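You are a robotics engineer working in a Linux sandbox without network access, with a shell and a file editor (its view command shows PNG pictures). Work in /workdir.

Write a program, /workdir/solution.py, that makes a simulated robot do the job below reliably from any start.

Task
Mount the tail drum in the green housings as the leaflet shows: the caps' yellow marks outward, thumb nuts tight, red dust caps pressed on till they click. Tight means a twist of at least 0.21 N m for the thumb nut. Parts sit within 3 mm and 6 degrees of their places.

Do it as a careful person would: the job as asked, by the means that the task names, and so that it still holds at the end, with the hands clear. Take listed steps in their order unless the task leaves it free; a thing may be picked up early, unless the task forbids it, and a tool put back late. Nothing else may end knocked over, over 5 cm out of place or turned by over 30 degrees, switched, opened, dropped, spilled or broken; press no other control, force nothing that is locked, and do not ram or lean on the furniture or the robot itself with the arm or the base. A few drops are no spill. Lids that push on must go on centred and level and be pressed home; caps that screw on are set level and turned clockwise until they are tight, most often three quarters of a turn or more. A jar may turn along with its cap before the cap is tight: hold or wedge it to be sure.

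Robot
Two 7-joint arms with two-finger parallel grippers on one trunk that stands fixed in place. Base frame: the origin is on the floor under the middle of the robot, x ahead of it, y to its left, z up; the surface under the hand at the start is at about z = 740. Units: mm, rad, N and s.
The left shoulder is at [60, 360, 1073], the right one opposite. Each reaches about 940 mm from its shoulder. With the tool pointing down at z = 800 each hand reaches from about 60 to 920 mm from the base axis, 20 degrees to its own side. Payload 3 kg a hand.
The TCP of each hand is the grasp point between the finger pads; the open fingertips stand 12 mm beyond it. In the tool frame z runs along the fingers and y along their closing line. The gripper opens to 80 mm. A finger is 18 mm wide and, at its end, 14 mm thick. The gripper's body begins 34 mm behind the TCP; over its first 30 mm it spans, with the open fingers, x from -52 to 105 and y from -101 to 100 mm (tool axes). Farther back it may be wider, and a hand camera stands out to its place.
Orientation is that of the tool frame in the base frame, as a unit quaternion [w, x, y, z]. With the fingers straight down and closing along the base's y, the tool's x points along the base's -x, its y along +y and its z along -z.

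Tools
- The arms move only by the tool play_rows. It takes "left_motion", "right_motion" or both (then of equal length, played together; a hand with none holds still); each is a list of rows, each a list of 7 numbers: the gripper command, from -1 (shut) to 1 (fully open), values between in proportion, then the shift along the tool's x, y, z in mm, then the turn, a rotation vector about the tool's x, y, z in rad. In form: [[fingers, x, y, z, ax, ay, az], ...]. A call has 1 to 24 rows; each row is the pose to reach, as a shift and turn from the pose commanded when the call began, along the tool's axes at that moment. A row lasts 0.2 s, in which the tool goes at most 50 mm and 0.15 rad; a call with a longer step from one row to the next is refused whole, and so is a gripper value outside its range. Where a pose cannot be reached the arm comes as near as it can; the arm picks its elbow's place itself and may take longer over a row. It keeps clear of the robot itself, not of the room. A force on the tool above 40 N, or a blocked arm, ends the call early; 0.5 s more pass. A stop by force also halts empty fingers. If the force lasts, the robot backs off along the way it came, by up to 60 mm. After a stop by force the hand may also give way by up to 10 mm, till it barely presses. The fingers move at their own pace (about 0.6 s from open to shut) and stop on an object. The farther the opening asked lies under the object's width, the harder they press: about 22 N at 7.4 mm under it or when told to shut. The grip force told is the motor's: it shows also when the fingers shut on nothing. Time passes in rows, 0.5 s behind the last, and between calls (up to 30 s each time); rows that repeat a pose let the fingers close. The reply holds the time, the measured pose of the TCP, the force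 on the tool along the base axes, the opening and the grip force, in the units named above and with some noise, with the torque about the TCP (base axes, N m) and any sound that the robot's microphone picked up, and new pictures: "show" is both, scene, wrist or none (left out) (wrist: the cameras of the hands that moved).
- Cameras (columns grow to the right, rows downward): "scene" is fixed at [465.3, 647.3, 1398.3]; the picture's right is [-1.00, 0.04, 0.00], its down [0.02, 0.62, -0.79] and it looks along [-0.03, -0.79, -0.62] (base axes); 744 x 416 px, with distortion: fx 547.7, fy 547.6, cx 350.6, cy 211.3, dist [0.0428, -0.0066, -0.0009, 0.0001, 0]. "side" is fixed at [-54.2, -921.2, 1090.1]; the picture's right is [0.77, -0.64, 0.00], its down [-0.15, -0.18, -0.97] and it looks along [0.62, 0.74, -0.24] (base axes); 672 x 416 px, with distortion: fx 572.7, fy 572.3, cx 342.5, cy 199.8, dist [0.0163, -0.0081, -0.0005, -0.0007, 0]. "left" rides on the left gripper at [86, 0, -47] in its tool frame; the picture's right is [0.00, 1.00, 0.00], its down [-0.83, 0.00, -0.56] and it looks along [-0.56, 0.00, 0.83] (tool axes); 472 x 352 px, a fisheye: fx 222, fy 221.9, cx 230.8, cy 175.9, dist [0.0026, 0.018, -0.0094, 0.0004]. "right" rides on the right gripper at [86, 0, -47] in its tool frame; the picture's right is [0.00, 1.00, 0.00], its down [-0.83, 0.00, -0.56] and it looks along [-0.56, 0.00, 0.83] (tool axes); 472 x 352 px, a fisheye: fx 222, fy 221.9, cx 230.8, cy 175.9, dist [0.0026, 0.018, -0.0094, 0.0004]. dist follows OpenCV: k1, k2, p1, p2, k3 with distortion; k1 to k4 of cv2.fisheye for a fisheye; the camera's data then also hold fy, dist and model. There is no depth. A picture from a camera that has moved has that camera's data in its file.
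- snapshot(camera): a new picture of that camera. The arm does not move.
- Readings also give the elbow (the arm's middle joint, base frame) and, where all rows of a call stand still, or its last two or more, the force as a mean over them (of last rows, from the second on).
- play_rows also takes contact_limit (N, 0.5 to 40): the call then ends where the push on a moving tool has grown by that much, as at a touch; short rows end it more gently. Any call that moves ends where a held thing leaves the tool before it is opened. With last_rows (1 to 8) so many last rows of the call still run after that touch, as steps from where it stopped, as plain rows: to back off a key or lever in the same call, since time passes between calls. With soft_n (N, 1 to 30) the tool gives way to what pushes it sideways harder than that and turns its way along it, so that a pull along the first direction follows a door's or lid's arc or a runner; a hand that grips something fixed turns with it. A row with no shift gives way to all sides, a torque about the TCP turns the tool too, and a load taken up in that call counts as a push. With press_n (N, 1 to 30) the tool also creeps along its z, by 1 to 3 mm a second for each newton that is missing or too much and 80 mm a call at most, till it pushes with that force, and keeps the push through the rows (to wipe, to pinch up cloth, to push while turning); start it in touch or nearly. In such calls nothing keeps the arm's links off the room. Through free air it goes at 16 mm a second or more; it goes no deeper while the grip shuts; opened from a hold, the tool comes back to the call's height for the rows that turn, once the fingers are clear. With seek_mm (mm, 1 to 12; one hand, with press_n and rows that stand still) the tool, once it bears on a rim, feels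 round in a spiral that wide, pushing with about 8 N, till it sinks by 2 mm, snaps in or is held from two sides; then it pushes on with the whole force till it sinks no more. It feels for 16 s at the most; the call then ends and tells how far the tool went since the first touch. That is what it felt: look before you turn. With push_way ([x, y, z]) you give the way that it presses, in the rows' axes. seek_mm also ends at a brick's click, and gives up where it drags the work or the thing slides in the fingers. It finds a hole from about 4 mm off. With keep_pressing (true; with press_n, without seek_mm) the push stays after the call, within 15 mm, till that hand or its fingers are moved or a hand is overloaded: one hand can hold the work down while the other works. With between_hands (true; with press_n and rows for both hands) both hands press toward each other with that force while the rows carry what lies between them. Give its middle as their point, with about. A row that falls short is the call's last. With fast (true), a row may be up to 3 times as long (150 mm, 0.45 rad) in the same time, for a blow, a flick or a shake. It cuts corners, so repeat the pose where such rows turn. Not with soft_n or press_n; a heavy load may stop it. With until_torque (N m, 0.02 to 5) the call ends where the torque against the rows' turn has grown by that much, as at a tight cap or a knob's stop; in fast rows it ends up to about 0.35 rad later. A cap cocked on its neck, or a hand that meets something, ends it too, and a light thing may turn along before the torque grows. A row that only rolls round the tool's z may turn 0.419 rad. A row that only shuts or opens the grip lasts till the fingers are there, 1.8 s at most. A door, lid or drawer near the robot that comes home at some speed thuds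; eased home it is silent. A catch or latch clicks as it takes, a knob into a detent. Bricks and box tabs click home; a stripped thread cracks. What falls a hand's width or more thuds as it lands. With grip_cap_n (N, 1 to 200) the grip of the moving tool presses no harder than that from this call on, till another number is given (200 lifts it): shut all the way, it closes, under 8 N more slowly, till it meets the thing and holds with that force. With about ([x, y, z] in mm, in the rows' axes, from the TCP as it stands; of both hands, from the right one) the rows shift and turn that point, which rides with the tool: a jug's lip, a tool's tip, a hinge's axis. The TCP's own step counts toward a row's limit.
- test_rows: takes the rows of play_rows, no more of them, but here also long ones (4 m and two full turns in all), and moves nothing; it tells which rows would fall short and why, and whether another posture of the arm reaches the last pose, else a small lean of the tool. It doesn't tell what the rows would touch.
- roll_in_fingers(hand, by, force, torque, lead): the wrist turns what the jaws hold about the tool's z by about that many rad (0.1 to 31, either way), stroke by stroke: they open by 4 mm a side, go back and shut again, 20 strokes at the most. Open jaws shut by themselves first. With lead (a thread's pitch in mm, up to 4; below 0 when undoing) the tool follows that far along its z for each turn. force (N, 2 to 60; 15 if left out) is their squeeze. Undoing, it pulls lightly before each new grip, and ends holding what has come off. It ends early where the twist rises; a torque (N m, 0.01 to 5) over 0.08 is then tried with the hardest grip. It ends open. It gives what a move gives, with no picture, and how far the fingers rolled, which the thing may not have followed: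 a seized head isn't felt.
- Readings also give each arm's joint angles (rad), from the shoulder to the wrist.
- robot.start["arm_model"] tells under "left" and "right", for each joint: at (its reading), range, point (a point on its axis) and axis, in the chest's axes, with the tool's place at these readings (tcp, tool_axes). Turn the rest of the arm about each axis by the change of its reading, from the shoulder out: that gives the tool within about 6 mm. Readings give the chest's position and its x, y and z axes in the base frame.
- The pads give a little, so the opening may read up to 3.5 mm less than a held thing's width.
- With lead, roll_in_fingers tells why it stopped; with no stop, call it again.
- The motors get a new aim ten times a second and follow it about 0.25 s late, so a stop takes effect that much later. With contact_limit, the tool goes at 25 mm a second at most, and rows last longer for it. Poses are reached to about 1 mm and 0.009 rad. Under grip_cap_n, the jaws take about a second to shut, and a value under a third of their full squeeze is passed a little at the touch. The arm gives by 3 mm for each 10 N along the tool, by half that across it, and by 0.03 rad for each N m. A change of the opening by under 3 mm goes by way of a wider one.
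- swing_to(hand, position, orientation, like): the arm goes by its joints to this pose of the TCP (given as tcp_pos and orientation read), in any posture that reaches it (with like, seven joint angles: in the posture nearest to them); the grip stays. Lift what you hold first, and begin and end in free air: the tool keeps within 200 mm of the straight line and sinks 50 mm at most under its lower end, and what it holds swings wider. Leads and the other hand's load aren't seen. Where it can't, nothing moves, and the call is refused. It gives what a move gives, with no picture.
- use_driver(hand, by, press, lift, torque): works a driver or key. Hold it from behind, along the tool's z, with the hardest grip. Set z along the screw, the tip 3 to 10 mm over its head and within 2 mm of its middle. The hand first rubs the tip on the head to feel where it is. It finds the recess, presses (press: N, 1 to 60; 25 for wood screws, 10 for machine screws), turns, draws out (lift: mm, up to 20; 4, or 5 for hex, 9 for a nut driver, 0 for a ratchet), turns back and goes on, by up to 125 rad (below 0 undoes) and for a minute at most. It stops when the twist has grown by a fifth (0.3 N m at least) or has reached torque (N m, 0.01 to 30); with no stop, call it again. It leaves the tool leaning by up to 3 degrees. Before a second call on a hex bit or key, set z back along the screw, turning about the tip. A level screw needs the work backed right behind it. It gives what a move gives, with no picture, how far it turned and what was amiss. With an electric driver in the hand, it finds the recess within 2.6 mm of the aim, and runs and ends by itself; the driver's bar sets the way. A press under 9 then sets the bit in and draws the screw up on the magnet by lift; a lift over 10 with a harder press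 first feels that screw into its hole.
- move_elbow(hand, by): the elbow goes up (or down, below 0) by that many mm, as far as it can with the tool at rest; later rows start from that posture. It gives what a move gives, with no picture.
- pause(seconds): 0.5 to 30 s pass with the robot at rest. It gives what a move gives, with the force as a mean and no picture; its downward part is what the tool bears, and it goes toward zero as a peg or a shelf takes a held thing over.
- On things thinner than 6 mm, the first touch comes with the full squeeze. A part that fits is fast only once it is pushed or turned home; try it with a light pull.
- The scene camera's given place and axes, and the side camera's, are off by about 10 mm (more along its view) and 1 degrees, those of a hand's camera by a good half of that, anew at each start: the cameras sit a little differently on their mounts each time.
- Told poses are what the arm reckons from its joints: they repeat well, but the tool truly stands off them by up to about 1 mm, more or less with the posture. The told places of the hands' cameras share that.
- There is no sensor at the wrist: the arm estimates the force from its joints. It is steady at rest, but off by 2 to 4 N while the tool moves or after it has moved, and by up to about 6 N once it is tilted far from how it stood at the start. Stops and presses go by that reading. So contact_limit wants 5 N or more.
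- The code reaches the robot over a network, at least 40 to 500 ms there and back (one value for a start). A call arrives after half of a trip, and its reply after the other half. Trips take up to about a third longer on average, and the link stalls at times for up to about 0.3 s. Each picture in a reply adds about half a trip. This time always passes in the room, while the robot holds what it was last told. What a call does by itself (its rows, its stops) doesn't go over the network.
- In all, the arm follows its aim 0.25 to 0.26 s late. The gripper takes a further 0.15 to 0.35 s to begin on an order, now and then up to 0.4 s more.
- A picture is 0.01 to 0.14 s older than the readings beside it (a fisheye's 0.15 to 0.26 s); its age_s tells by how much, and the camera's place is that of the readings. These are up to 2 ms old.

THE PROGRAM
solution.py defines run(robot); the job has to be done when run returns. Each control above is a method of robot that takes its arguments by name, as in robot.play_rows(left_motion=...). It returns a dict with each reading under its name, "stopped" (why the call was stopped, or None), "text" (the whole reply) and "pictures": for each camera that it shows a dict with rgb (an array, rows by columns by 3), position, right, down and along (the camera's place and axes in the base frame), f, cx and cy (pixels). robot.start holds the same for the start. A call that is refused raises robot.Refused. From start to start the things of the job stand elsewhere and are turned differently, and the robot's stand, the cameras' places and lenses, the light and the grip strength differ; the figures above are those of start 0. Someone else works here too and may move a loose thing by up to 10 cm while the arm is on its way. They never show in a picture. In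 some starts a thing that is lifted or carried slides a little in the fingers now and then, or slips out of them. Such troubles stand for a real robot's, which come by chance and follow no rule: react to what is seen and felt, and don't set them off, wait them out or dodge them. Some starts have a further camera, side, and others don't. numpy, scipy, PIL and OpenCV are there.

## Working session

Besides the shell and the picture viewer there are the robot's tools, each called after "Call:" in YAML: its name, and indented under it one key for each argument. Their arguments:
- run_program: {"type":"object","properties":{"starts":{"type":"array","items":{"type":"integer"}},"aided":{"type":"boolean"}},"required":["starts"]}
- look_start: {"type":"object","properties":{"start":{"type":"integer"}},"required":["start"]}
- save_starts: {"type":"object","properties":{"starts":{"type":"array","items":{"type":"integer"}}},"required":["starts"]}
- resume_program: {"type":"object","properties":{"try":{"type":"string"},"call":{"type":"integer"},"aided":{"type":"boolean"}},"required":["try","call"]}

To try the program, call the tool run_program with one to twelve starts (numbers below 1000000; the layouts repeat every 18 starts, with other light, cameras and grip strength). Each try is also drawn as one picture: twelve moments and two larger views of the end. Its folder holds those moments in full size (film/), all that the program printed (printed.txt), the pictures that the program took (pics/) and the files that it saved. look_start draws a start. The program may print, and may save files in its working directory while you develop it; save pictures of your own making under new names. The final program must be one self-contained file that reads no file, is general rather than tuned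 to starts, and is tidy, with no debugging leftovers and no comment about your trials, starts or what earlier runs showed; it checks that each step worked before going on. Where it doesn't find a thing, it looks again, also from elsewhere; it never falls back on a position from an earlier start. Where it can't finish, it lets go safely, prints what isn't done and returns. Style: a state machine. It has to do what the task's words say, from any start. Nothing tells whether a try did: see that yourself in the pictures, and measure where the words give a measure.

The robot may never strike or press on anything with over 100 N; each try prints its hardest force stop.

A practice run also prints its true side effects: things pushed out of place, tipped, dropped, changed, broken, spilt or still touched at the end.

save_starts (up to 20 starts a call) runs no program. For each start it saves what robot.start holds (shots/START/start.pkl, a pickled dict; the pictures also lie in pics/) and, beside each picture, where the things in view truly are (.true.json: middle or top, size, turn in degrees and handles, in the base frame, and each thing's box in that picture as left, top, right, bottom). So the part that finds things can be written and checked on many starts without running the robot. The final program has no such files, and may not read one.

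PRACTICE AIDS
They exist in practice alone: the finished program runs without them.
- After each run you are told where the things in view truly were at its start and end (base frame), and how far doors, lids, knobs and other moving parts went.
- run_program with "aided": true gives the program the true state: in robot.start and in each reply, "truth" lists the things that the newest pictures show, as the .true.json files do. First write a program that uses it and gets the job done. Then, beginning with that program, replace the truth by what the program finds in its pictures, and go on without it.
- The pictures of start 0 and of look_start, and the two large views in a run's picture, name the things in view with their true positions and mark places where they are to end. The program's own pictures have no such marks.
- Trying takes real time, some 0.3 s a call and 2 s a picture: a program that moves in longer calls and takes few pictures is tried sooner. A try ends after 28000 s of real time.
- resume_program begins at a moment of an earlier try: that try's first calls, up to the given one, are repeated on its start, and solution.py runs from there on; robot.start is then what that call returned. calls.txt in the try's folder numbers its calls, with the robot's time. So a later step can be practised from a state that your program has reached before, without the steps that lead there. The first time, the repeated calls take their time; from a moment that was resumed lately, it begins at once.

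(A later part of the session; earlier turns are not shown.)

Call:
run_program:
  starts: [100,101,102,103,104,105,106,107,108,109,110,111]

```text
start 100: the program ran to its end; ended at 1820 s after 680 calls; force stops 1, the hardest at 40 N; side effects: none; picture: runs/064_start100/film.png
truly, at the start (base frame, mm): tail drum middle [411.0, 145.0, 786.0], turned -94.0 degrees; drum shaft middle [400.0, -15.0, 768.0], turned -94.0 degrees; brass spacer middle [372.0, 322.0, 753.0], turned 134.0 degrees; ball bearing middle [506.0, 360.0, 760.0], turned 104.0 degrees; end disc middle [400.0, 226.0, 780.0], turned -99.0 degrees; housing cap middle [608.0, 303.0, 763.0], turned 157.0 degrees; brass spacer middle [519.0, -358.0, 753.0], turned 7.0 degrees; ball bearing middle [494.0, -164.0, 760.0], turned -59.0 degrees; end disc middle [354.0, -294.0, 780.0], turned -92.0 degrees; housing cap middle [427.0, -366.0, 763.0], turned 95.0 degrees; dust cap middle [532.0, 236.0, 748.0], turned 140.0 degrees; thumb nut middle [347.0, 335.0, 747.0], turned -154.0 degrees; thumb nut middle [675.0, 186.0, 747.0], turned 138.0 degrees; dust cap middle [328.0, -39.0, 748.0], turned 122.0 degrees; thumb nut middle [604.0, -305.0, 747.0], turned 158.0 degrees; thumb nut middle [662.0, 5.0, 747.0], turned 102.0 degrees
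truly, at the end (base frame, mm): tail drum middle [559.0, 20.0, 783.0], turned -91.0 degrees; drum shaft middle [559.0, 20.0, 783.0], turned 89.0 degrees; brass spacer middle [559.0, -31.0, 783.0], turned -91.0 degrees; ball bearing middle [560.0, 91.0, 784.0], turned -91.0 degrees; end disc middle [560.0, 102.0, 783.0], turned -91.0 degrees; housing cap middle [560.0, 94.0, 807.0], turned 89.0 degrees; brass spacer middle [560.0, 71.0, 783.0], turned 89.0 degrees; ball bearing middle [558.0, -52.0, 784.0], turned 89.0 degrees; end disc middle [558.0, -64.0, 783.0], turned -91.0 degrees; housing cap middle [558.0, -57.0, 807.0], turned -91.0 degrees; dust cap middle [560.0, 94.0, 828.0], turned 109.0 degrees; thumb nut middle [512.0, -56.0, 813.0], turned 132.0 degrees; thumb nut middle [514.0, 96.0, 813.0], turned 20.0 degrees; dust cap middle [558.0, -57.0, 828.0], turned 122.0 degrees; thumb nut middle [606.0, 95.0, 813.0], turned 176.0 degrees; thumb nut middle [604.0, -57.0, 813.0], turned 165.0 degrees
While fitting the end discs: a move was stopped in row 1 (right hand): the force on the tool passed its limit at 40 N (the readings are from after the stop); the commanded pose is now the measured one.
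The tail drum is mounted.

start 101: the program ran to its end; ended at 1846 s after 655 calls; force stops 0; side effects: none; picture: runs/064_start101/film.png
truly, at the start (base frame, mm): tail drum middle [411.0, 219.0, 768.0], turned -100.0 degrees; drum shaft middle [343.0, -162.0, 768.0], turned -87.0 degrees; brass spacer middle [602.0, 221.0, 753.0], turned -24.0 degrees; ball bearing middle [593.0, 129.0, 760.0], turned -105.0 degrees; end disc middle [353.0, 74.0, 780.0], turned -91.0 degrees; housing cap middle [487.0, 75.0, 763.0], turned 102.0 degrees; brass spacer middle [375.0, -301.0, 753.0], turned 37.0 degrees; ball bearing middle [285.0, -482.0, 760.0], turned 66.0 degrees; end disc middle [355.0, -442.0, 780.0], turned -92.0 degrees; housing cap middle [477.0, -403.0, 763.0], turned 166.0 degrees; dust cap middle [371.0, 228.0, 748.0], turned 84.0 degrees; thumb nut middle [350.0, 232.0, 747.0], turned -30.0 degrees; thumb nut middle [522.0, 225.0, 747.0], turned -144.0 degrees; dust cap middle [454.0, -271.0, 748.0], turned 44.0 degrees; thumb nut middle [627.0, -110.0, 747.0], turned -108.0 degrees; thumb nut middle [289.0, -327.0, 747.0], turned -131.0 degrees
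truly, at the end (base frame, mm): tail drum middle [507.0, -127.0, 783.0], turned -90.0 degrees; drum shaft middle [507.0, -128.0, 783.0], turned 90.0 degrees; brass spacer middle [507.0, -77.0, 783.0], turned -90.0 degrees; ball bearing middle [508.0, -57.0, 784.0], turned 90.0 degrees; end disc middle [508.0, -45.0, 783.0], turned -90.0 degrees; housing cap middle [508.0, -52.0, 807.0], turned 90.0 degrees; brass spacer middle [507.0, -178.0, 783.0], turned -90.0 degrees; ball bearing middle [507.0, -199.0, 784.0], turned -90.0 degrees; end disc middle [507.0, -211.0, 783.0], turned -90.0 degrees; housing cap middle [507.0, -204.0, 807.0], turned -90.0 degrees; dust cap middle [508.0, -52.0, 828.0], turned 70.0 degrees; thumb nut middle [554.0, -52.0, 813.0], turned -100.0 degrees; thumb nut middle [462.0, -52.0, 813.0], turned 164.0 degrees; dust cap middle [507.0, -204.0, 828.0], turned 31.0 degrees; thumb nut middle [461.0, -204.0, 813.0], turned -57.0 degrees; thumb nut middle [553.0, -204.0, 813.0], turned -105.0 degrees
The tail drum is mounted.

start 102: the program ran to its end; ended at 1927 s after 682 calls; force stops 0; side effects: none; picture: runs/064_start102/film.png
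truly, at the start (base frame, mm): tail drum middle [494.0, 183.0, 768.0], turned 123.0 degrees; drum shaft middle [338.0, -97.0, 768.0], turned -92.0 degrees; brass spacer middle [344.0, 341.0, 753.0], turned -25.0 degrees; ball bearing middle [484.0, 296.0, 760.0], turned -81.0 degrees; end disc middle [360.0, 195.0, 780.0], turned -90.0 degrees; housing cap middle [421.0, 289.0, 763.0], turned 180.0 degrees; brass spacer middle [631.0, -50.0, 753.0], turned -68.0 degrees; ball bearing middle [531.0, -404.0, 760.0], turned -4.0 degrees; end disc middle [341.0, -335.0, 780.0], turned -95.0 degrees; housing cap middle [498.0, -238.0, 763.0], turned -27.0 degrees; dust cap middle [450.0, 112.0, 748.0], turned 75.0 degrees; thumb nut middle [574.0, 202.0, 747.0], turned -38.0 degrees; thumb nut middle [283.0, 180.0, 747.0], turned -19.0 degrees; dust cap middle [416.0, -202.0, 748.0], turned 159.0 degrees; thumb nut middle [264.0, -171.0, 747.0], turned 179.0 degrees; thumb nut middle [650.0, -286.0, 747.0], turned -134.0 degrees
truly, at the end (base frame, mm): tail drum middle [508.0, -28.0, 783.0], turned 89.0 degrees; drum shaft middle [508.0, -28.0, 783.0], turned 89.0 degrees; brass spacer middle [507.0, -79.0, 783.0], turned 90.0 degrees; ball bearing middle [508.0, 42.0, 784.0], turned -90.0 degrees; end disc middle [508.0, 54.0, 783.0], turned -90.0 degrees; housing cap middle [509.0, 47.0, 807.0], turned 89.0 degrees; brass spacer middle [508.0, 23.0, 783.0], turned 90.0 degrees; ball bearing middle [507.0, -100.0, 784.0], turned -90.0 degrees; end disc middle [507.0, -112.0, 783.0], turned -90.0 degrees; housing cap middle [507.0, -105.0, 807.0], turned -90.0 degrees; dust cap middle [507.0, -105.0, 828.0], turned 103.0 degrees; thumb nut middle [462.0, 48.0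, 813.0], turned -92.0 degrees; thumb nut middle [553.0, -105.0, 813.0], turned -56.0 degrees; dust cap middle [509.0, 47.0, 828.0], turned 145.0 degrees; thumb nut middle [554.0, 47.0, 813.0], turned -173.0 degrees; thumb nut middle [461.0, -104.0, 813.0], turned -112.0 degrees
The tail drum is mounted.

start 103: the program ran to its end; ended at 1866 s after 655 calls; force stops 0; side effects: none; picture: runs/064_start103/film.png
truly, at the start (base frame, mm): tail drum middle [461.0, 111.0, 786.0], turned -85.0 degrees; drum shaft middle [474.0, -48.0, 768.0], turned -85.0 degrees; brass spacer middle [665.0, 331.0, 753.0], turned -43.0 degrees; ball bearing middle [452.0, 381.0, 760.0], turned -17.0 degrees; end disc middle [463.0, 243.0, 780.0], turned -101.0 degrees; housing cap middle [640.0, 206.0, 763.0], turned 89.0 degrees; brass spacer middle [390.0, -82.0, 753.0], turned 1.0 degrees; ball bearing middle [585.0, -313.0, 760.0], turned 102.0 degrees; end disc middle [485.0, -352.0, 780.0], turned -66.0 degrees; housing cap middle [604.0, -171.0, 763.0], turned -20.0 degrees; dust cap middle [593.0, 379.0, 748.0], turned -32.0 degrees; thumb nut middle [783.0, 247.0, 747.0], turned 48.0 degrees; thumb nut middle [724.0, 96.0, 747.0], turned 142.0 degrees; dust cap middle [467.0, -194.0, 748.0], turned -54.0 degrees; thumb nut middle [602.0, -266.0, 747.0], turned 1.0 degrees; thumb nut middle [674.0, -200.0, 747.0], turned 176.0 degrees
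truly, at the end (base frame, mm): tail drum middle [610.0, 18.0, 783.0], turned -90.0 degrees; drum shaft middle [610.0, 19.0, 783.0], turned 90.0 degrees; brass spacer middle [610.0, 69.0, 783.0], turned 90.0 degrees; ball bearing middle [610.0, 89.0, 784.0], turned -90.0 degrees; end disc middle [610.0, 101.0, 783.0], turned -90.0 degrees; housing cap middle [610.0, -58.0, 807.0], turned -90.0 degrees; brass spacer middle [610.0, -33.0, 783.0], turned -90.0 degrees; ball bearing middle [610.0, -53.0, 784.0], turned 90.0 degrees; end disc middle [610.0, -65.0, 784.0], turned -90.0 degrees; housing cap middle [610.0, 93.0, 807.0], turned 90.0 degrees; dust cap middle [610.0, 93.0, 828.0], turned -77.0 degrees; thumb nut middle [564.0, 94.0, 813.0], turned -12.0 degrees; thumb nut middle [656.0, -58.0, 813.0], turned 75.0 degrees; dust cap middle [610.0, -58.0, 828.0], turned -24.0 degrees; thumb nut middle [564.0, -58.0, 813.0], turned 1.0 degrees; thumb nut middle [656.0, 94.0, 813.0], turned 177.0 degrees
While fitting and tightening the thumb nuts: the nut slipped out of the fingers.
The tail drum is mounted.

start 104: the program ran to its end; ended at 1860 s after 664 calls; force stops 1, the hardest at 40 N; side effects: none; picture: runs/064_start104/film.png
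truly, at the start (base frame, mm): tail drum middle [367.0, 45.0, 786.0], turned -84.0 degrees; drum shaft middle [383.0, -115.0, 768.0], turned -84.0 degrees; brass spacer middle [548.0, 262.0, 753.0], turned -178.0 degrees; ball bearing middle [413.0, 237.0, 760.0], turned -28.0 degrees; end disc middle [348.0, 138.0, 780.0], turned -91.0 degrees; housing cap middle [528.0, 141.0, 763.0], turned -109.0 degrees; brass spacer middle [536.0, -454.0, 753.0], turned -149.0 degrees; ball bearing middle [287.0, -36.0, 760.0], turned 111.0 degrees; end disc middle [350.0, -349.0, 780.0], turned -100.0 degrees; housing cap middle [499.0, -318.0, 763.0], turned 68.0 degrees; dust cap middle [611.0, 56.0, 748.0], turned 16.0 degrees; thumb nut middle [291.0, 65.0, 747.0], turned 154.0 degrees; thumb nut middle [329.0, 303.0, 747.0], turned -129.0 degrees; dust cap middle [272.0, -78.0, 748.0], turned -107.0 degrees; thumb nut middle [337.0, -418.0, 747.0], turned -61.0 degrees; thumb nut middle [281.0, -254.0, 747.0], turned -18.0 degrees
truly, at the end (base frame, mm): tail drum middle [507.0, -79.0, 783.0], turned -90.0 degrees; drum shaft middle [507.0, -78.0, 783.0], turned 90.0 degrees; brass spacer middle [507.0, -28.0, 783.0], turned 90.0 degrees; ball bearing middle [507.0, -149.0, 784.0], turned 90.0 degrees; end disc middle [507.0, 5.0, 783.0], turned -90.0 degrees; housing cap middle [507.0, -2.0, 807.0], turned 90.0 degrees; brass spacer middle [507.0, -129.0, 783.0], turned -90.0 degrees; ball bearing middle [507.0, -7.0, 784.0], turned -90.0 degrees; end disc middle [507.0, -161.0, 783.0], turned -90.0 degrees; housing cap middle [507.0, -154.0, 807.0], turned -90.0 degrees; dust cap middle [507.0, -154.0, 828.0], turned 105.0 degrees; thumb nut middle [461.0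, -2.0, 813.0], turned 157.0 degrees; thumb nut middle [461.0, -154.0, 813.0], turned 172.0 degrees; dust cap middle [507.0, -2.0, 828.0], turned -92.0 degrees; thumb nut middle [553.0, -154.0, 813.0], turned 122.0 degrees; thumb nut middle [553.0, -2.0, 813.0], turned -13.0 degrees
The tail drum is mounted.

start 105: the program ran to its end; ended at 1881 s after 690 calls; force stops 1, the hardest at 40 N; side effects: none; picture: runs/064_start105/film.png
truly, at the start (base frame, mm): tail drum middle [551.0, 322.0, 768.0], turned -71.0 degrees; drum shaft middle [337.0, -3.0, 768.0], turned -78.0 degrees; brass spacer middle [283.0, 304.0, 753.0], turned 82.0 degrees; ball bearing middle [481.0, 291.0, 760.0], turned -146.0 degrees; end disc middle [372.0, 253.0, 780.0], turned -93.0 degrees; housing cap middle [574.0, 232.0, 763.0], turned -83.0 degrees; brass spacer middle [459.0, -297.0, 753.0], turned 52.0 degrees; ball bearing middle [462.0, -173.0, 760.0], turned -174.0 degrees; end disc middle [351.0, -256.0, 780.0], turned -71.0 degrees; housing cap middle [622.0, -238.0, 763.0], turned 111.0 degrees; dust cap middle [535.0, 430.0, 748.0], turned -71.0 degrees; thumb nut middle [339.0, 467.0, 747.0], turned -176.0 degrees; thumb nut middle [445.0, 265.0, 747.0], turned -63.0 degrees; dust cap middle [410.0, -38.0, 748.0], turned -43.0 degrees; thumb nut middle [510.0, -102.0, 747.0], turned 137.0 degrees; thumb nut middle [614.0, -146.0, 747.0], turned 95.0 degrees
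truly, at the end (base frame, mm): tail drum middle [508.0, 70.0, 783.0], turned -90.0 degrees; drum shaft middle [508.0, 71.0, 783.0], turned 90.0 degrees; brass spacer middle [508.0, 121.0, 783.0], turned -90.0 degrees; ball bearing middle [508.0, 141.0, 784.0], turned 90.0 degrees; end disc middle [508.0, 153.0, 783.0], turned -90.0 degrees; housing cap middle [508.0, -6.0, 807.0], turned -89.0 degrees; brass spacer middle [508.0, 19.0, 783.0], turned -90.0 degrees; ball bearing middle [508.0, -2.0, 784.0], turned 90.0 degrees; end disc middle [508.0, -13.0, 783.0], turned -90.0 degrees; housing cap middle [508.0, 146.0, 807.0], turned 90.0 degrees; dust cap middle [508.0, 146.0, 828.0], turned -131.0 degrees; thumb nut middle [554.0, -6.0, 813.0], turned 78.0 degrees; thumb nut middle [462.0, 146.0, 813.0], turned -131.0 degrees; dust cap middle [508.0, -6.0, 828.0], turned -17.0 degrees; thumb nut middle [462.0, -6.0, 813.0], turned 90.0 degrees; thumb nut middle [554.0, 146.0, 813.0], turned 69.0 degrees
The tail drum is mounted.

start 106: the program ran to its end; ended at 813 s after 467 calls; force stops 0; side effects: none; picture: runs/064_start106/film.png
truly, at the start (base frame, mm): tail drum middle [380.0, 129.0, 786.0], turned -91.0 degrees; drum shaft middle [377.0, -31.0, 768.0], turned -91.0 degrees; brass spacer middle [343.0, 376.0, 753.0], turned -45.0 degrees; ball bearing middle [522.0, 284.0, 760.0], turned -151.0 degrees; end disc middle [430.0, 277.0, 780.0], turned -79.0 degrees; housing cap middle [577.0, 374.0, 763.0], turned 46.0 degrees; brass spacer middle [542.0, -345.0, 753.0], turned -28.0 degrees; ball bearing middle [366.0, -181.0, 760.0], turned 12.0 degrees; end disc middle [521.0, -265.0, 780.0], turned -66.0 degrees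; housing cap middle [680.0, -302.0, 763.0], turned 81.0 degrees; dust cap middle [467.0, -10.0, 748.0], turned -7.0 degrees; thumb nut middle [667.0, 144.0, 747.0], turned -64.0 degrees; thumb nut middle [565.0, 178.0, 747.0], turned -21.0 degrees; dust cap middle [708.0, 70.0, 748.0], turned 132.0 degrees; thumb nut middle [417.0, -344.0, 747.0], turned 91.0 degrees; thumb nut middle [721.0, -223.0, 747.0], turned -65.0 degrees
truly, at the end (base frame, mm): tail drum middle [406.0, 204.0, 768.0], turned -60.0 degrees; drum shaft middle [464.0, 31.0, 755.0], turned 164.0 degrees; brass spacer middle [420.0, -222.0, 753.0], turned -90.0 degrees; ball bearing middle [522.0, 284.0, 760.0], turned -151.0 degrees; end disc middle [430.0, 277.0, 780.0], turned -79.0 degrees; housing cap middle [577.0, 374.0, 763.0], turned 46.0 degrees; brass spacer middle [609.0, -224.0, 753.0], turned -120.0 degrees; ball bearing middle [366.0, -181.0, 760.0], turned 12.0 degrees; end disc middle [521.0, -265.0, 780.0], turned -66.0 degrees; housing cap middle [680.0, -302.0, 763.0], turned 81.0 degrees; dust cap middle [467.0, -10.0, 748.0], turned -7.0 degrees; thumb nut middle [667.0, 144.0, 747.0], turned -64.0 degrees; thumb nut middle [565.0, 178.0, 747.0], turned -21.0 degrees; dust cap middle [708.0, 70.0, 748.0], turned 132.0 degrees; thumb nut middle [417.0, -344.0, 747.0], turned 91.0 degrees; thumb nut middle [721.0, -223.0, 747.0], turned -65.0 degrees
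While putting on the spacers and bearings: the shaft's end is not seen where it should be.
While putting on the spacers and bearings: the shaft's end is not seen where it should be.
While putting on the spacers and bearings: the shaft's end is not seen where it should be.
While putting on the spacers and bearings: the shaft's end is not seen where it should be.
While putting on the spacers and bearings: the spacer does not find its way in.
While putting on the spacers and bearings: the shaft's end is not seen where it should be.
Not done: putting on the spacers and bearings; setting the drum into the housings; fitting the end discs; fitting the caps; fitting and tightening the thumb nuts; pressing on the dust caps; the last look at the work.

start 107: the program ran to its end; ended at 1988 s after 718 calls; force stops 0; side effects: none; picture: runs/064_start107/film.png
truly, at the start (base frame, mm): tail drum middle [530.0, 129.0, 786.0], turned -92.0 degrees; drum shaft middle [525.0, -31.0, 768.0], turned -92.0 degrees; brass spacer middle [567.0, 249.0, 753.0], turned 178.0 degrees; ball bearing middle [438.0, 133.0, 760.0], turned 55.0 degrees; end disc middle [499.0, 212.0, 780.0], turned -95.0 degrees; housing cap middle [760.0, 329.0, 763.0], turned -40.0 degrees; brass spacer middle [654.0, -154.0, 753.0], turned -35.0 degrees; ball bearing middle [469.0, -258.0, 760.0], turned 175.0 degrees; end disc middle [498.0, -343.0, 780.0], turned -96.0 degrees; housing cap middle [843.0, -293.0, 763.0], turned -69.0 degrees; dust cap middle [600.0, 382.0, 748.0], turned -75.0 degrees; thumb nut middle [609.0, 329.0, 747.0], turned 98.0 degrees; thumb nut middle [424.0, 254.0, 747.0], turned -149.0 degrees; dust cap middle [517.0, -192.0, 748.0], turned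 -31.0 degrees; thumb nut middle [600.0, -170.0, 747.0], turned 14.0 degrees; thumb nut middle [653.0, -292.0, 747.0], turned 132.0 degrees
truly, at the end (base frame, mm): tail drum middle [659.0, 21.0, 783.0], turned -90.0 degrees; drum shaft middle [659.0, 20.0, 783.0], turned 90.0 degrees; brass spacer middle [660.0, 71.0, 783.0], turned 90.0 degrees; ball bearing middle [660.0, 92.0, 784.0], turned -90.0 degrees; end disc middle [660.0, 104.0, 783.0], turned -90.0 degrees; housing cap middle [660.0, 97.0, 807.0], turned 90.0 degrees; brass spacer middle [659.0, -30.0, 783.0], turned 90.0 degrees; ball bearing middle [659.0, -51.0, 784.0], turned -90.0 degrees; end disc middle [659.0, -63.0, 783.0], turned -90.0 degrees; housing cap middle [659.0, -56.0, 807.0], turned -90.0 degrees; dust cap middle [660.0, 97.0, 828.0], turned -121.0 degrees; thumb nut middle [706.0, 96.0, 813.0], turned 33.0 degrees; thumb nut middle [614.0, 97.0, 813.0], turned 161.0 degrees; dust cap middle [659.0, -56.0, 828.0], turned -2.0 degrees; thumb nut middle [613.0, -55.0, 813.0], turned 18.0 degrees; thumb nut middle [705.0, -56.0, 813.0], turned 153.0 degrees
While looking whether a part sits on its seat: the right disc is not seen on its seat as the leaflet shows it.
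While fitting the end discs: no disc is seen within reach.
The tail drum is mounted.

start 108: the program ran to its end; ended at 1771 s after 613 calls; force stops 0; side effects: none; picture: runs/064_start108/film.png
truly, at the start (base frame, mm): tail drum middle [415.0, -58.0, 786.0], turned -93.0 degrees; drum shaft middle [408.0, -218.0, 768.0], turned -93.0 degrees; brass spacer middle [476.0, 193.0, 753.0], turned -19.0 degrees; ball bearing middle [320.0, -119.0, 760.0], turned 147.0 degrees; end disc middle [396.0, 107.0, 780.0], turned -85.0 degrees; housing cap middle [602.0, 172.0, 763.0], turned 97.0 degrees; brass spacer middle [603.0, -478.0, 753.0], turned 124.0 degrees; ball bearing middle [497.0, -475.0, 760.0], turned -78.0 degrees; end disc middle [383.0, -445.0, 780.0], turned -77.0 degrees; housing cap middle [700.0, -442.0, 763.0], turned 166.0 degrees; dust cap middle [326.0, 173.0, 748.0], turned 107.0 degrees; thumb nut middle [426.0, 36.0, 747.0], turned -176.0 degrees; thumb nut middle [588.0, 34.0, 747.0], turned -27.0 degrees; dust cap middle [669.0, -208.0, 748.0], turned -77.0 degrees; thumb nut middle [556.0, -302.0, 747.0], turned -168.0 degrees; thumb nut middle [490.0, -380.0, 747.0], turned 74.0 degrees
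truly, at the end (base frame, mm): tail drum middle [558.0, -128.0, 783.0], turned -91.0 degrees; drum shaft middle [558.0, -128.0, 783.0], turned 89.0 degrees; brass spacer middle [558.0, -77.0, 783.0], turned 89.0 degrees; ball bearing middle [558.0, -57.0, 784.0], turned -91.0 degrees; end disc middle [558.0, -45.0, 783.0], turned -91.0 degrees; housing cap middle [558.0, -52.0, 807.0], turned 89.0 degrees; brass spacer middle [557.0, -178.0, 783.0], turned 89.0 degrees; ball bearing middle [557.0, -199.0, 784.0], turned -91.0 degrees; end disc middle [557.0, -211.0, 783.0], turned -91.0 degrees; housing cap middle [557.0, -204.0, 807.0], turned -90.0 degrees; dust cap middle [558.0, -52.0, 828.0], turned 93.0 degrees; thumb nut middle [605.0, -53.0, 813.0], turned 153.0 degrees; thumb nut middle [513.0, -52.0, 813.0], turned -73.0 degrees; dust cap middle [557.0, -204.0, 828.0], turned -15.0 degrees; thumb nut middle [603.0, -205.0, 813.0], turned -171.0 degrees; thumb nut middle [511.0, -204.0, 813.0], turned 85.0 degrees
The tail drum is mounted.

start 109: the program ran to its end; ended at 1782 s after 615 calls; force stops 0; side effects: none; picture: runs/064_start109/film.png
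truly, at the start (base frame, mm): tail drum middle [658.0, 234.0, 768.0], turned 162.0 degrees; drum shaft middle [594.0, -57.0, 768.0], turned -90.0 degrees; brass spacer middle [773.0, 347.0, 753.0], turned 60.0 degrees; ball bearing middle [473.0, 292.0, 760.0], turned -3.0 degrees; end disc middle [535.0, 189.0, 780.0], turned -95.0 degrees; housing cap middle [782.0, 156.0, 763.0], turned -109.0 degrees; brass spacer middle [665.0, -437.0, 753.0], turned 65.0 degrees; ball bearing middle [715.0, -344.0, 760.0], turned 125.0 degrees; end disc middle [559.0, -285.0, 780.0], turned -98.0 degrees; housing cap middle [695.0, -239.0, 763.0], turned 120.0 degrees; dust cap middle [695.0, 297.0, 748.0], turned 168.0 degrees; thumb nut middle [735.0, 279.0, 747.0], turned 10.0 degrees; thumb nut middle [674.0, 349.0, 747.0], turned -84.0 degrees; dust cap middle [516.0, -410.0, 748.0], turned -166.0 degrees; thumb nut middle [828.0, -405.0, 747.0], turned -97.0 degrees; thumb nut middle [774.0, -347.0, 747.0], turned -57.0 degrees
truly, at the end (base frame, mm): tail drum middle [710.0, -30.0, 783.0], turned 90.0 degrees; drum shaft middle [709.0, -30.0, 783.0], turned 90.0 degrees; brass spacer middle [710.0, 21.0, 783.0], turned -91.0 degrees; ball bearing middle [709.0, -102.0, 784.0], turned 89.0 degrees; end disc middle [710.0, 53.0, 783.0], turned -91.0 degrees; housing cap middle [711.0, 45.0, 807.0], turned 89.0 degrees; brass spacer middle [709.0, -81.0, 783.0], turned -90.0 degrees; ball bearing middle [710.0, 41.0, 784.0], turned -91.0 degrees; end disc middle [709.0, -114.0, 783.0], turned -91.0 degrees; housing cap middle [709.0, -107.0, 807.0], turned -90.0 degrees; dust cap middle [711.0, 45.0, 828.0], turned 123.0 degrees; thumb nut middle [756.0, 44.0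, 813.0], turned -59.0 degrees; thumb nut middle [664.0, 45.0, 813.0], turned -154.0 degrees; dust cap middle [709.0, -107.0, 828.0], turned -47.0 degrees; thumb nut middle [755.0, -107.0, 813.0], turned -51.0 degrees; thumb nut middle [663.0, -107.0, 813.0], turned -40.0 degrees
The tail drum is mounted.

start 110: the program ran to its end; ended at 2034 s after 750 calls; force stops 0; side effects: none; picture: runs/064_start110/film.png
truly, at the start (base frame, mm): tail drum middle [602.0, 426.0, 768.0], turned -94.0 degrees; drum shaft middle [452.0, -20.0, 768.0], turned -90.0 degrees; brass spacer middle [362.0, 352.0, 753.0], turned 110.0 degrees; ball bearing middle [375.0, 90.0, 760.0], turned -135.0 degrees; end disc middle [404.0, 238.0, 780.0], turned -91.0 degrees; housing cap middle [675.0, 283.0, 763.0], turned 173.0 degrees; brass spacer middle [469.0, -327.0, 753.0], turned -144.0 degrees; ball bearing middle [367.0, 42.0, 760.0], turned 73.0 degrees; end disc middle [470.0, -250.0, 780.0], turned -83.0 degrees; housing cap middle [741.0, -218.0, 763.0], turned -38.0 degrees; dust cap middle [581.0, 214.0, 748.0], turned -158.0 degrees; thumb nut middle [716.0, 156.0, 747.0], turned 6.0 degrees; thumb nut middle [713.0, -12.0, 747.0], turned -70.0 degrees; dust cap middle [655.0, -197.0, 748.0], turned 109.0 degrees; thumb nut middle [566.0, -263.0, 747.0], turned -34.0 degrees; thumb nut middle [383.0, -283.0, 747.0], turned -109.0 degrees
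truly, at the end (base frame, mm): tail drum middle [609.0, 71.0, 783.0], turned -90.0 degrees; drum shaft middle [609.0, 71.0, 783.0], turned 90.0 degrees; brass spacer middle [609.0, 121.0, 783.0], turned -90.0 degrees; ball bearing middle [609.0, -1.0, 784.0], turned 90.0 degrees; end disc middle [609.0, 154.0, 783.0], turned -90.0 degrees; housing cap middle [609.0, 147.0, 807.0], turned 90.0 degrees; brass spacer middle [609.0, 20.0, 783.0], turned 90.0 degrees; ball bearing middle [609.0, 142.0, 784.0], turned -90.0 degrees; end disc middle [609.0, -13.0, 783.0], turned -90.0 degrees; housing cap middle [609.0, -5.0, 807.0], turned -90.0 degrees; dust cap middle [609.0, -5.0, 828.0], turned -127.0 degrees; thumb nut middle [563.0, -6.0, 813.0], turned -90.0 degrees; thumb nut middle [655.0, -6.0, 813.0], turned -33.0 degrees; dust cap middle [609.0, 147.0, 828.0], turned 140.0 degrees; thumb nut middle [655.0, 146.0, 813.0], turned -30.0 degrees; thumb nut middle [563.0, 146.0, 813.0], turned -99.0 degrees
While taking up the drum: the drum slipped out of the fingers.
While putting on the spacers and bearings: the spacer slipped out of the fingers.
While fitting and tightening the thumb nuts: the nut slipped out of the fingers.
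The tail drum is mounted.

start 111: the program ran to its end; ended at 1997 s after 755 calls; force stops 0; side effects: none; picture: runs/064_start111/film.png
truly, at the start (base frame, mm): tail drum middle [558.0, 420.0, 768.0], turned 172.0 degrees; drum shaft middle [319.0, 9.0, 768.0], turned -82.0 degrees; brass spacer middle [622.0, 292.0, 753.0], turned -84.0 degrees; ball bearing middle [471.0, 337.0, 751.0], turned 1.0 degrees; end disc middle [439.0, 263.0, 780.0], turned -89.0 degrees; housing cap middle [514.0, 299.0, 763.0], turned 176.0 degrees; brass spacer middle [733.0, -204.0, 753.0], turned 4.0 degrees; ball bearing middle [419.0, -167.0, 760.0], turned 65.0 degrees; end disc middle [330.0, -279.0, 780.0], turned -100.0 degrees; housing cap middle [538.0, -214.0, 763.0], turned -17.0 degrees; dust cap middle [460.0, 215.0, 748.0], turned 176.0 degrees; thumb nut middle [337.0, 273.0, 747.0], turned 2.0 degrees; thumb nut middle [641.0, 162.0, 747.0], turned 24.0 degrees; dust cap middle [754.0, -196.0, 748.0], turned -139.0 degrees; thumb nut middle [440.0, -236.0, 747.0], turned -2.0 degrees; thumb nut middle [640.0, 49.0, 747.0], turned -61.0 degrees
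truly, at the end (base frame, mm): tail drum middle [509.0, 70.0, 783.0], turned 89.0 degrees; drum shaft middle [509.0, 70.0, 783.0], turned 89.0 degrees; brass spacer middle [508.0, 19.0, 783.0], turned 89.0 degrees; ball bearing middle [508.0, -1.0, 784.0], turned -91.0 degrees; end disc middle [510.0, 153.0, 783.0], turned -90.0 degrees; housing cap middle [510.0, 145.0, 807.0], turned 89.0 degrees; brass spacer middle [509.0, 120.0, 783.0], turned -91.0 degrees; ball bearing middle [510.0, 141.0, 784.0], turned -91.0 degrees; end disc middle [508.0, -14.0, 783.0], turned -91.0 degrees; housing cap middle [508.0, -6.0, 807.0], turned -90.0 degrees; dust cap middle [508.0, -6.0, 828.0], turned -124.0 degrees; thumb nut middle [556.0, 145.0, 813.0], turned -144.0 degrees; thumb nut middle [462.0, -6.0, 813.0], turned -61.0 degrees; dust cap middle [510.0, 145.0, 828.0], turned -140.0 degrees; thumb nut middle [464.0, 146.0, 813.0], turned 2.0 degrees; thumb nut middle [554.0, -7.0, 813.0], turned -131.0 degrees
The tail drum is mounted.
```

```bash
cd /workdir && cmp solution.py v/final_b.py && echo same && wc -l solution.py src/*.py && ls runs/064_start106 && cat runs/064_start106/printed.txt && ls runs/064_start106/pics | wc -l
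```

```text
same
  2387 solution.py
   205 src/a_vision.py
   183 src/b_shapes.py
    77 src/c_parts.py
    88 src/d_calib.py
   240 src/e_find.py
   314 src/f_arm.py
   251 src/g_bench.py
   284 src/h_hands.py
   228 src/i_drum.py
   290 src/j_mount.py
   227 src/k_job.py
  4774 total
calls.txt
film
film.png
pics
printed.txt
solution.py
While putting on the spacers and bearings: the shaft's end is not seen where it should be.
While putting on the spacers and bearings: the shaft's end is not seen where it should be.
While putting on the spacers and bearings: the shaft's end is not seen where it should be.
While putting on the spacers and bearings: the shaft's end is not seen where it should be.
While putting on the spacers and bearings: the spacer does not find its way in.
While putting on the spacers and bearings: the shaft's end is not seen where it should be.
Not done: putting on the spacers and bearings; setting the drum into the housings; fitting the end discs; fitting the caps; fitting and tightening the thumb nuts; pressing on the dust caps; the last look at the work.
414
```

View /workdir/runs/064_start106/film.png

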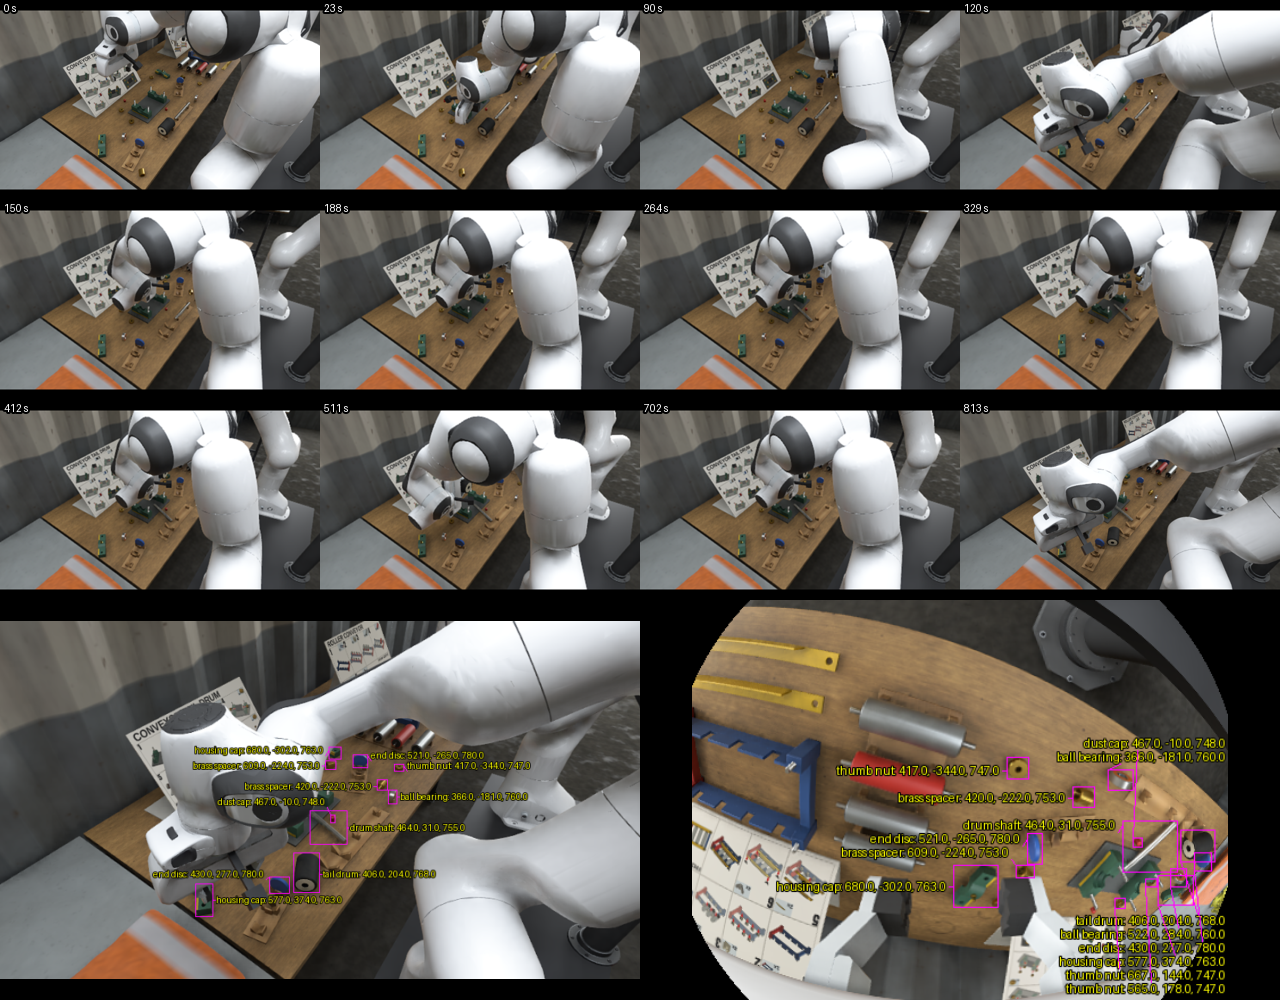

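```bash
cd /workdir && cat src/i_drum.py
```

```text
# ---------------------------------------------------------------- building the drum in the air

NEAR, FAR = -1, 1           # the ends of the shaft, as seen from the robot
SHAFT_END, DRUM_END, FINGER_SIDE = SIZES["shaft"][1], SIZES["drum"][1], 9.0
RING_ORDER = [(kind, end) for kind in RINGS for end in (NEAR, FAR)]
STICK_OUT = -8.0            # the shaft's middle while its near tip has to show beyond each ring
FLUSH = 0.8                 # the shaft's middle when its near tip is flush with the bearing
BEARINGS_APART = 146.0      # between their middles, so that they pass the housings' lips
STATION_POSTURE = [-0.2, 0.4, 0.6, 2.2, 1.75, 1.2, -1.05]
CHAMFERS = {"shaft": 2.0, "bearing": 0.8}
# Where to aim beside and over the axis, try by try; how deep a part sits in the fingers is the least certain.
AIM_OFFSETS = ((0, 0), (0, -1.2), (-1.5, -0.5), (1.5, -0.5), (-3, -0.5), (3, -0.5), (0, 1.2))


def likeness(a, b):
    """1 for two equal pictures, 0 for two that have nothing in common."""
    return 1 - np.mean((a - b) ** 2) / (a.var() + b.var() + (a.mean() - b.mean()) ** 2 + 20)


class Stack:
    """The drum, held level in one hand, while the other hand feeds parts onto its axis from the opposite side.

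    The shaft slides freely in the drum, so a ring that misses it pushes it along without any force being felt.
    The holder's camera therefore watches the near end, and a ring is let go only if that end has stayed.
    """

    def __init__(self, hands):
        self.hands, (self.holder, self.feeder) = hands, hands.arms
        self.shaft = None               # where the shaft's middle is along the axis
        self.rings = {}                 # the same for each ring, by its kind and end
        self.mismatch = np.zeros(3)     # from where the holder reckons the drum to where the feeder does
        self.end_on, self.misses = False, 0

    def station(self):
        """The holder's pose between the arms; for a ring that is held flat it turns the far end toward the feeder."""
        sign = self.holder.sign
        R = down(-sign * 100 * DEG) if self.end_on else down(0, 0, -sign * np.pi / 2)
        return Pose(self.hands.meeting_point(), R)

    def settle(self):
        """Takes the bare drum to the station in a posture from which the holder can later go on without a swing."""
        place = self.station()
        self.holder.travel(Pose(place.p + 120 * self.holder.sign * EY, DOWN), step=30)
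        self.holder.swing(place, STATION_POSTURE)

    def present(self):
        """Brings the drum to the station and gives its pose."""
        holder, place = self.holder, self.station()
        if not holder.pose.near(place, 5, 3):
            holder.travel(place, place.p[2] - 10, look=True, step=30)
        return self.drum_pose(holder.look())

    def drum_pose(self, view):
        """The drum's pose in the holder's view, with its axis toward the far end."""
        def forward(held):
            return view.tool @ Pose.along(held.p, held.axis * np.sign(-held.axis[0]))
        return forward(self.holder.check_hold(view, self.pieces(forward(self.holder.held.pose), "drum")))

    def pieces(self, drum, but=None):
        """The shapes and poses of the drum and of all that is on it."""
        offsets = [("drum", 0.0), ("shaft", self.shaft)] + [(kind, at) for (kind, _), at in self.rings.items()]
        return [(SHAPES[kind], drum @ Pose(at * EZ)) for kind, at in offsets if at is not None and kind != but]

    def strip(self, radius, places):
        """The holder's picture of a cylinder round the axis, a row for each of these places along it."""
        view = self.holder.look()
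        drum = self.drum_pose(view)
        arc = np.array([radius * level(heading(drum.inv(view.pose.p)) + angle) for angle in np.linspace(-55, 55, 25) * DEG])
        return sample(view.opponent, view.project(drum(arc + places[:, None, None] * EZ)))

    def near_end_shift(self):
        """How far the chamfer of the outermost piece at the near end is off its place, or None if it is not seen."""
        kind = "bearing" if ("bearing", NEAR) in self.rings else "shaft"
        radius, half = SIZES[kind]
        shifts = np.arange(4.5, -5, -0.25)
        strip = self.strip(radius, self.rings.get(("bearing", NEAR), self.shaft) - half + CHAMFERS[kind] + shifts)
        change = np.linalg.norm(np.roll(strip, -1, 0) - np.roll(strip, 1, 0), axis=-1).mean(1) / (strip[..., 0].mean(1) + 40)
        edges = shifts[(change == ndimage.maximum_filter1d(change, 5)) & (change > 0.05) & (np.abs(shifts) < 3.1)]
        return edges[0] if len(edges) else None

    def near_tip(self, margin=0.0):
        """The brightness round the shaft's near tip; beyond a bearing it takes in the room that the tip would enter."""
        beyond = 3.5 if ("bearing", NEAR) in self.rings else -0.5
        places = self.shaft - SHAFT_END + np.arange(3.5 + margin, -beyond - margin - 0.1, -0.25)
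        return self.strip(SIZES["shaft"][0], places)[..., 0]

    def tip_stayed(self, earlier):
        now = self.near_tip(1.5)
        return any(likeness(before, now[k:k + len(before)]) > 0.7
                   for before in earlier for k in range(len(now) - len(before) + 1))

    def feeding_pose(self, held, drum, at):
        """The feeder's pose that has the held part on the axis, this far from the drum's middle."""
        entry = -np.sign(at) * drum.axis
        R = down(heading(drum.axis), 0, self.holder.sign * np.pi / 2)
        lead = R @ held.axis
        lead *= np.sign(held.axis[2] if abs(held.axis[2]) > 0.7 else lead @ entry)
        R = turn_between(lead, entry) @ R
        return Pose(drum(at * EZ) - R @ held.p, R)

    def meet(self, held, end):
        """Brings first the feeder and then the drum to the station; gives the drum's pose for the feeder."""
        self.end_on = abs(held.axis[2]) > 0.7
        place = self.station()
        gate = self.feeding_pose(held, Pose.along(place.p, -place.R[:, 0]), 60 * end) @ Pose(-170 * EZ)
        if not self.feeder.pose.near(gate, 220, 20):
            self.feeder.travel(gate, gate.p[2] - 10)
        return self.present().shifted(self.mismatch)

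    def come_in(self, ready, drum, end):
        """Takes the feeder from beside the drum to a pose just beyond an end, the last of the way along the axis."""
        outside = ready.shifted(8 * end * drum.axis)
        corner = outside @ Pose(-55 * EZ)
        self.feeder.play(between(self.feeder.pose, corner, 30) + between(corner, outside, 15) + [outside] * 2)
        self.feeder.move(ready, step=4, look=True)

    def withdraw(self, drum, end, length=10):
        """Takes the feeder off along the axis and then back."""
        clear = self.feeder.pose.shifted(end * length * drum.axis)
        self.feeder.play(between(self.feeder.pose, clear, 8) + between(clear, clear @ Pose(-80 * EZ), 30))

    def aim(self, drum, end, mouth):
        """Lines the held part up with the axis as the feeder's own camera sees it; gives the axis and the hold."""
        feeder, half = self.feeder, SIZES[self.feeder.held.kind][1]
        R = self.feeding_pose(feeder.held.pose, drum, end).R
        lookout = drum(mouth * EZ) - 55 * R[:, 2]
        views = [feeder.move(Pose(lookout + rise * EZ, R), step=30, look=True) for rise in (38, -38)]
        holds = [feeder.check_hold(view) for view in views]
        held = Pose((holds[0].p + holds[1].p) / 2 if norm(holds[0].p - holds[1].p) < 1 else holds[1].p, holds[1].R)
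        holder = [(hand_shape(self.holder.width), self.holder.pose)]
        seen = Fit(drum, 0.0, 0)
        for _ in range(2):
            seen = fit(SHAPES["drum"], seen.pose, views, [2.5, 2.5, 2.5, 0.2, 0.2, 0.01], drum.R,
                       self.pieces(seen.pose, "drum") + holder)
        if seen.support < 0.3:
            raise Trouble("the drum is not seen in the other hand")
        self.mismatch, axis = self.mismatch + seen.pose.p - drum.p, seen.pose
        if self.shaft is not None:
            along = Pose(self.shaft * EZ)
            axis = fit(SHAPES["shaft"], axis @ along, views, [0.7, 0.7, 0.7, 0.1, 0.1, 0.01], axis.R,
                       self.pieces(axis, "shaft") + holder, reaches=(3, 2, 1.5, 1.5)).pose @ along.inv
        beside, over = AIM_OFFSETS[self.misses]
        axis = axis.shifted(beside * np.cross(EZ, axis.axis) + over * EZ)
        self.come_in(self.feeding_pose(held, axis, mouth + end * (half + 4)), axis, end)
        return axis, held

    def feed(self, held, axis, at, force=10.0):
        """Moves the held part along the axis to this place, or until it bears; gives where it got to."""
        self.feeder.feel(self.feeding_pose(held, axis, at), force, slack=4)
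        return axis.inv((self.feeder.pose @ held).p)[2]

    def note_miss(self):
        """Goes on to the next aim; after the last one the part has to be set down and taken anew."""
        self.misses = (self.misses + 1) % len(AIM_OFFSETS)
        if not self.misses:
            self.feeder.ready_to_mount = False
            raise Trouble(f"the {self.feeder.held.kind} does not find its way in")

    def insert_shaft(self):
        """Tries to feed the shaft into the drum as far as the fingers allow, and lets it go there."""
        axis, held = self.aim(self.meet(self.feeder.held.pose, NEAR), NEAR, -DRUM_END)
        reached = self.feed(held, axis, -(DRUM_END + FINGER_SIDE + 5))
        if reached < -SHAFT_END:
            self.withdraw(axis, NEAR, max(reached + DRUM_END + SHAFT_END, 0) + 8)
            self.note_miss()
            return
        self.shaft, self.misses = reached, 0
        self.feeder.let_go()
        self.withdraw(axis, NEAR)

    def set_shaft(self):
        """Pushes the shaft to its place for the next ring, and looks that it is there."""
        flush = ("bearing", NEAR) in self.rings
        wanted = FLUSH if flush else STICK_OUT
        for doubt in (-20, 20, -20, 20, 0):
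            if abs(self.shaft - wanted) > 2:
                self.push_shaft(wanted)
            shift = self.near_end_shift()
            if shift is None:
                self.shaft += doubt
            elif flush:
                self.rings["bearing", NEAR] += shift
                return
            else:
                self.shaft += shift
                if abs(self.shaft - wanted) <= 2:
                    return
        raise Trouble("the shaft's end is not seen where it should be")

    def push_shaft(self, wanted):
        """Pushes the shaft along with the edge of a fingertip; a bearing at its near end comes to lie flush."""
        if self.feeder.held and self.feeder.held.upright:
            self.hands.put_down(self.feeder, self.feeder)
        end = np.sign(self.shaft - wanted)
        edge = Pose.along([end * FINGER_SIDE, self.feeder.width / 2 + 9, 11], end * EX + 0.14 * EZ)
        drum = self.meet(edge, end)
        self.come_in(self.feeding_pose(edge, drum, self.shaft + end * (SHAFT_END + 6)), drum, end)
        self.feed(edge, drum, wanted + end * (SHAFT_END - 1.5 * (wanted == FLUSH)), 10)
        self.withdraw(drum, end)
        self.shaft = wanted
        if ("bearing", NEAR) in self.rings:
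            self.rings["bearing", NEAR] = wanted - SHAFT_END + SIZES["bearing"][1]

    def thread(self, end):
        """Tries to thread the ring that the feeder holds onto this end, and lets it go if it has passed."""
        kind, tip = self.feeder.held.kind, self.shaft + end * SHAFT_END
        half = SIZES[kind][1]
        if kind == "spacer":
            at = end * (DRUM_END + half + 0.5)
        else:
            at = tip + half + 5 if end == NEAR else self.rings["bearing", NEAR] + BEARINGS_APART
        drum = self.meet(self.feeder.held.pose, end)
        earlier = [self.near_tip()]
        axis, held = self.aim(drum, end, tip)
        earlier.append(self.near_tip())
        reached = self.feed(held, axis, at)
        depth = end * (tip - reached) + half
        if depth < half + 1 or not self.tip_stayed(earlier):
            self.withdraw(axis, end, depth + 6)
            self.shaft -= end * max(depth, 3)
            self.note_miss()
            return
        self.misses = 0
        self.feeder.let_go()
        self.withdraw(axis, end)
        self.rings[kind, end] = reached
```

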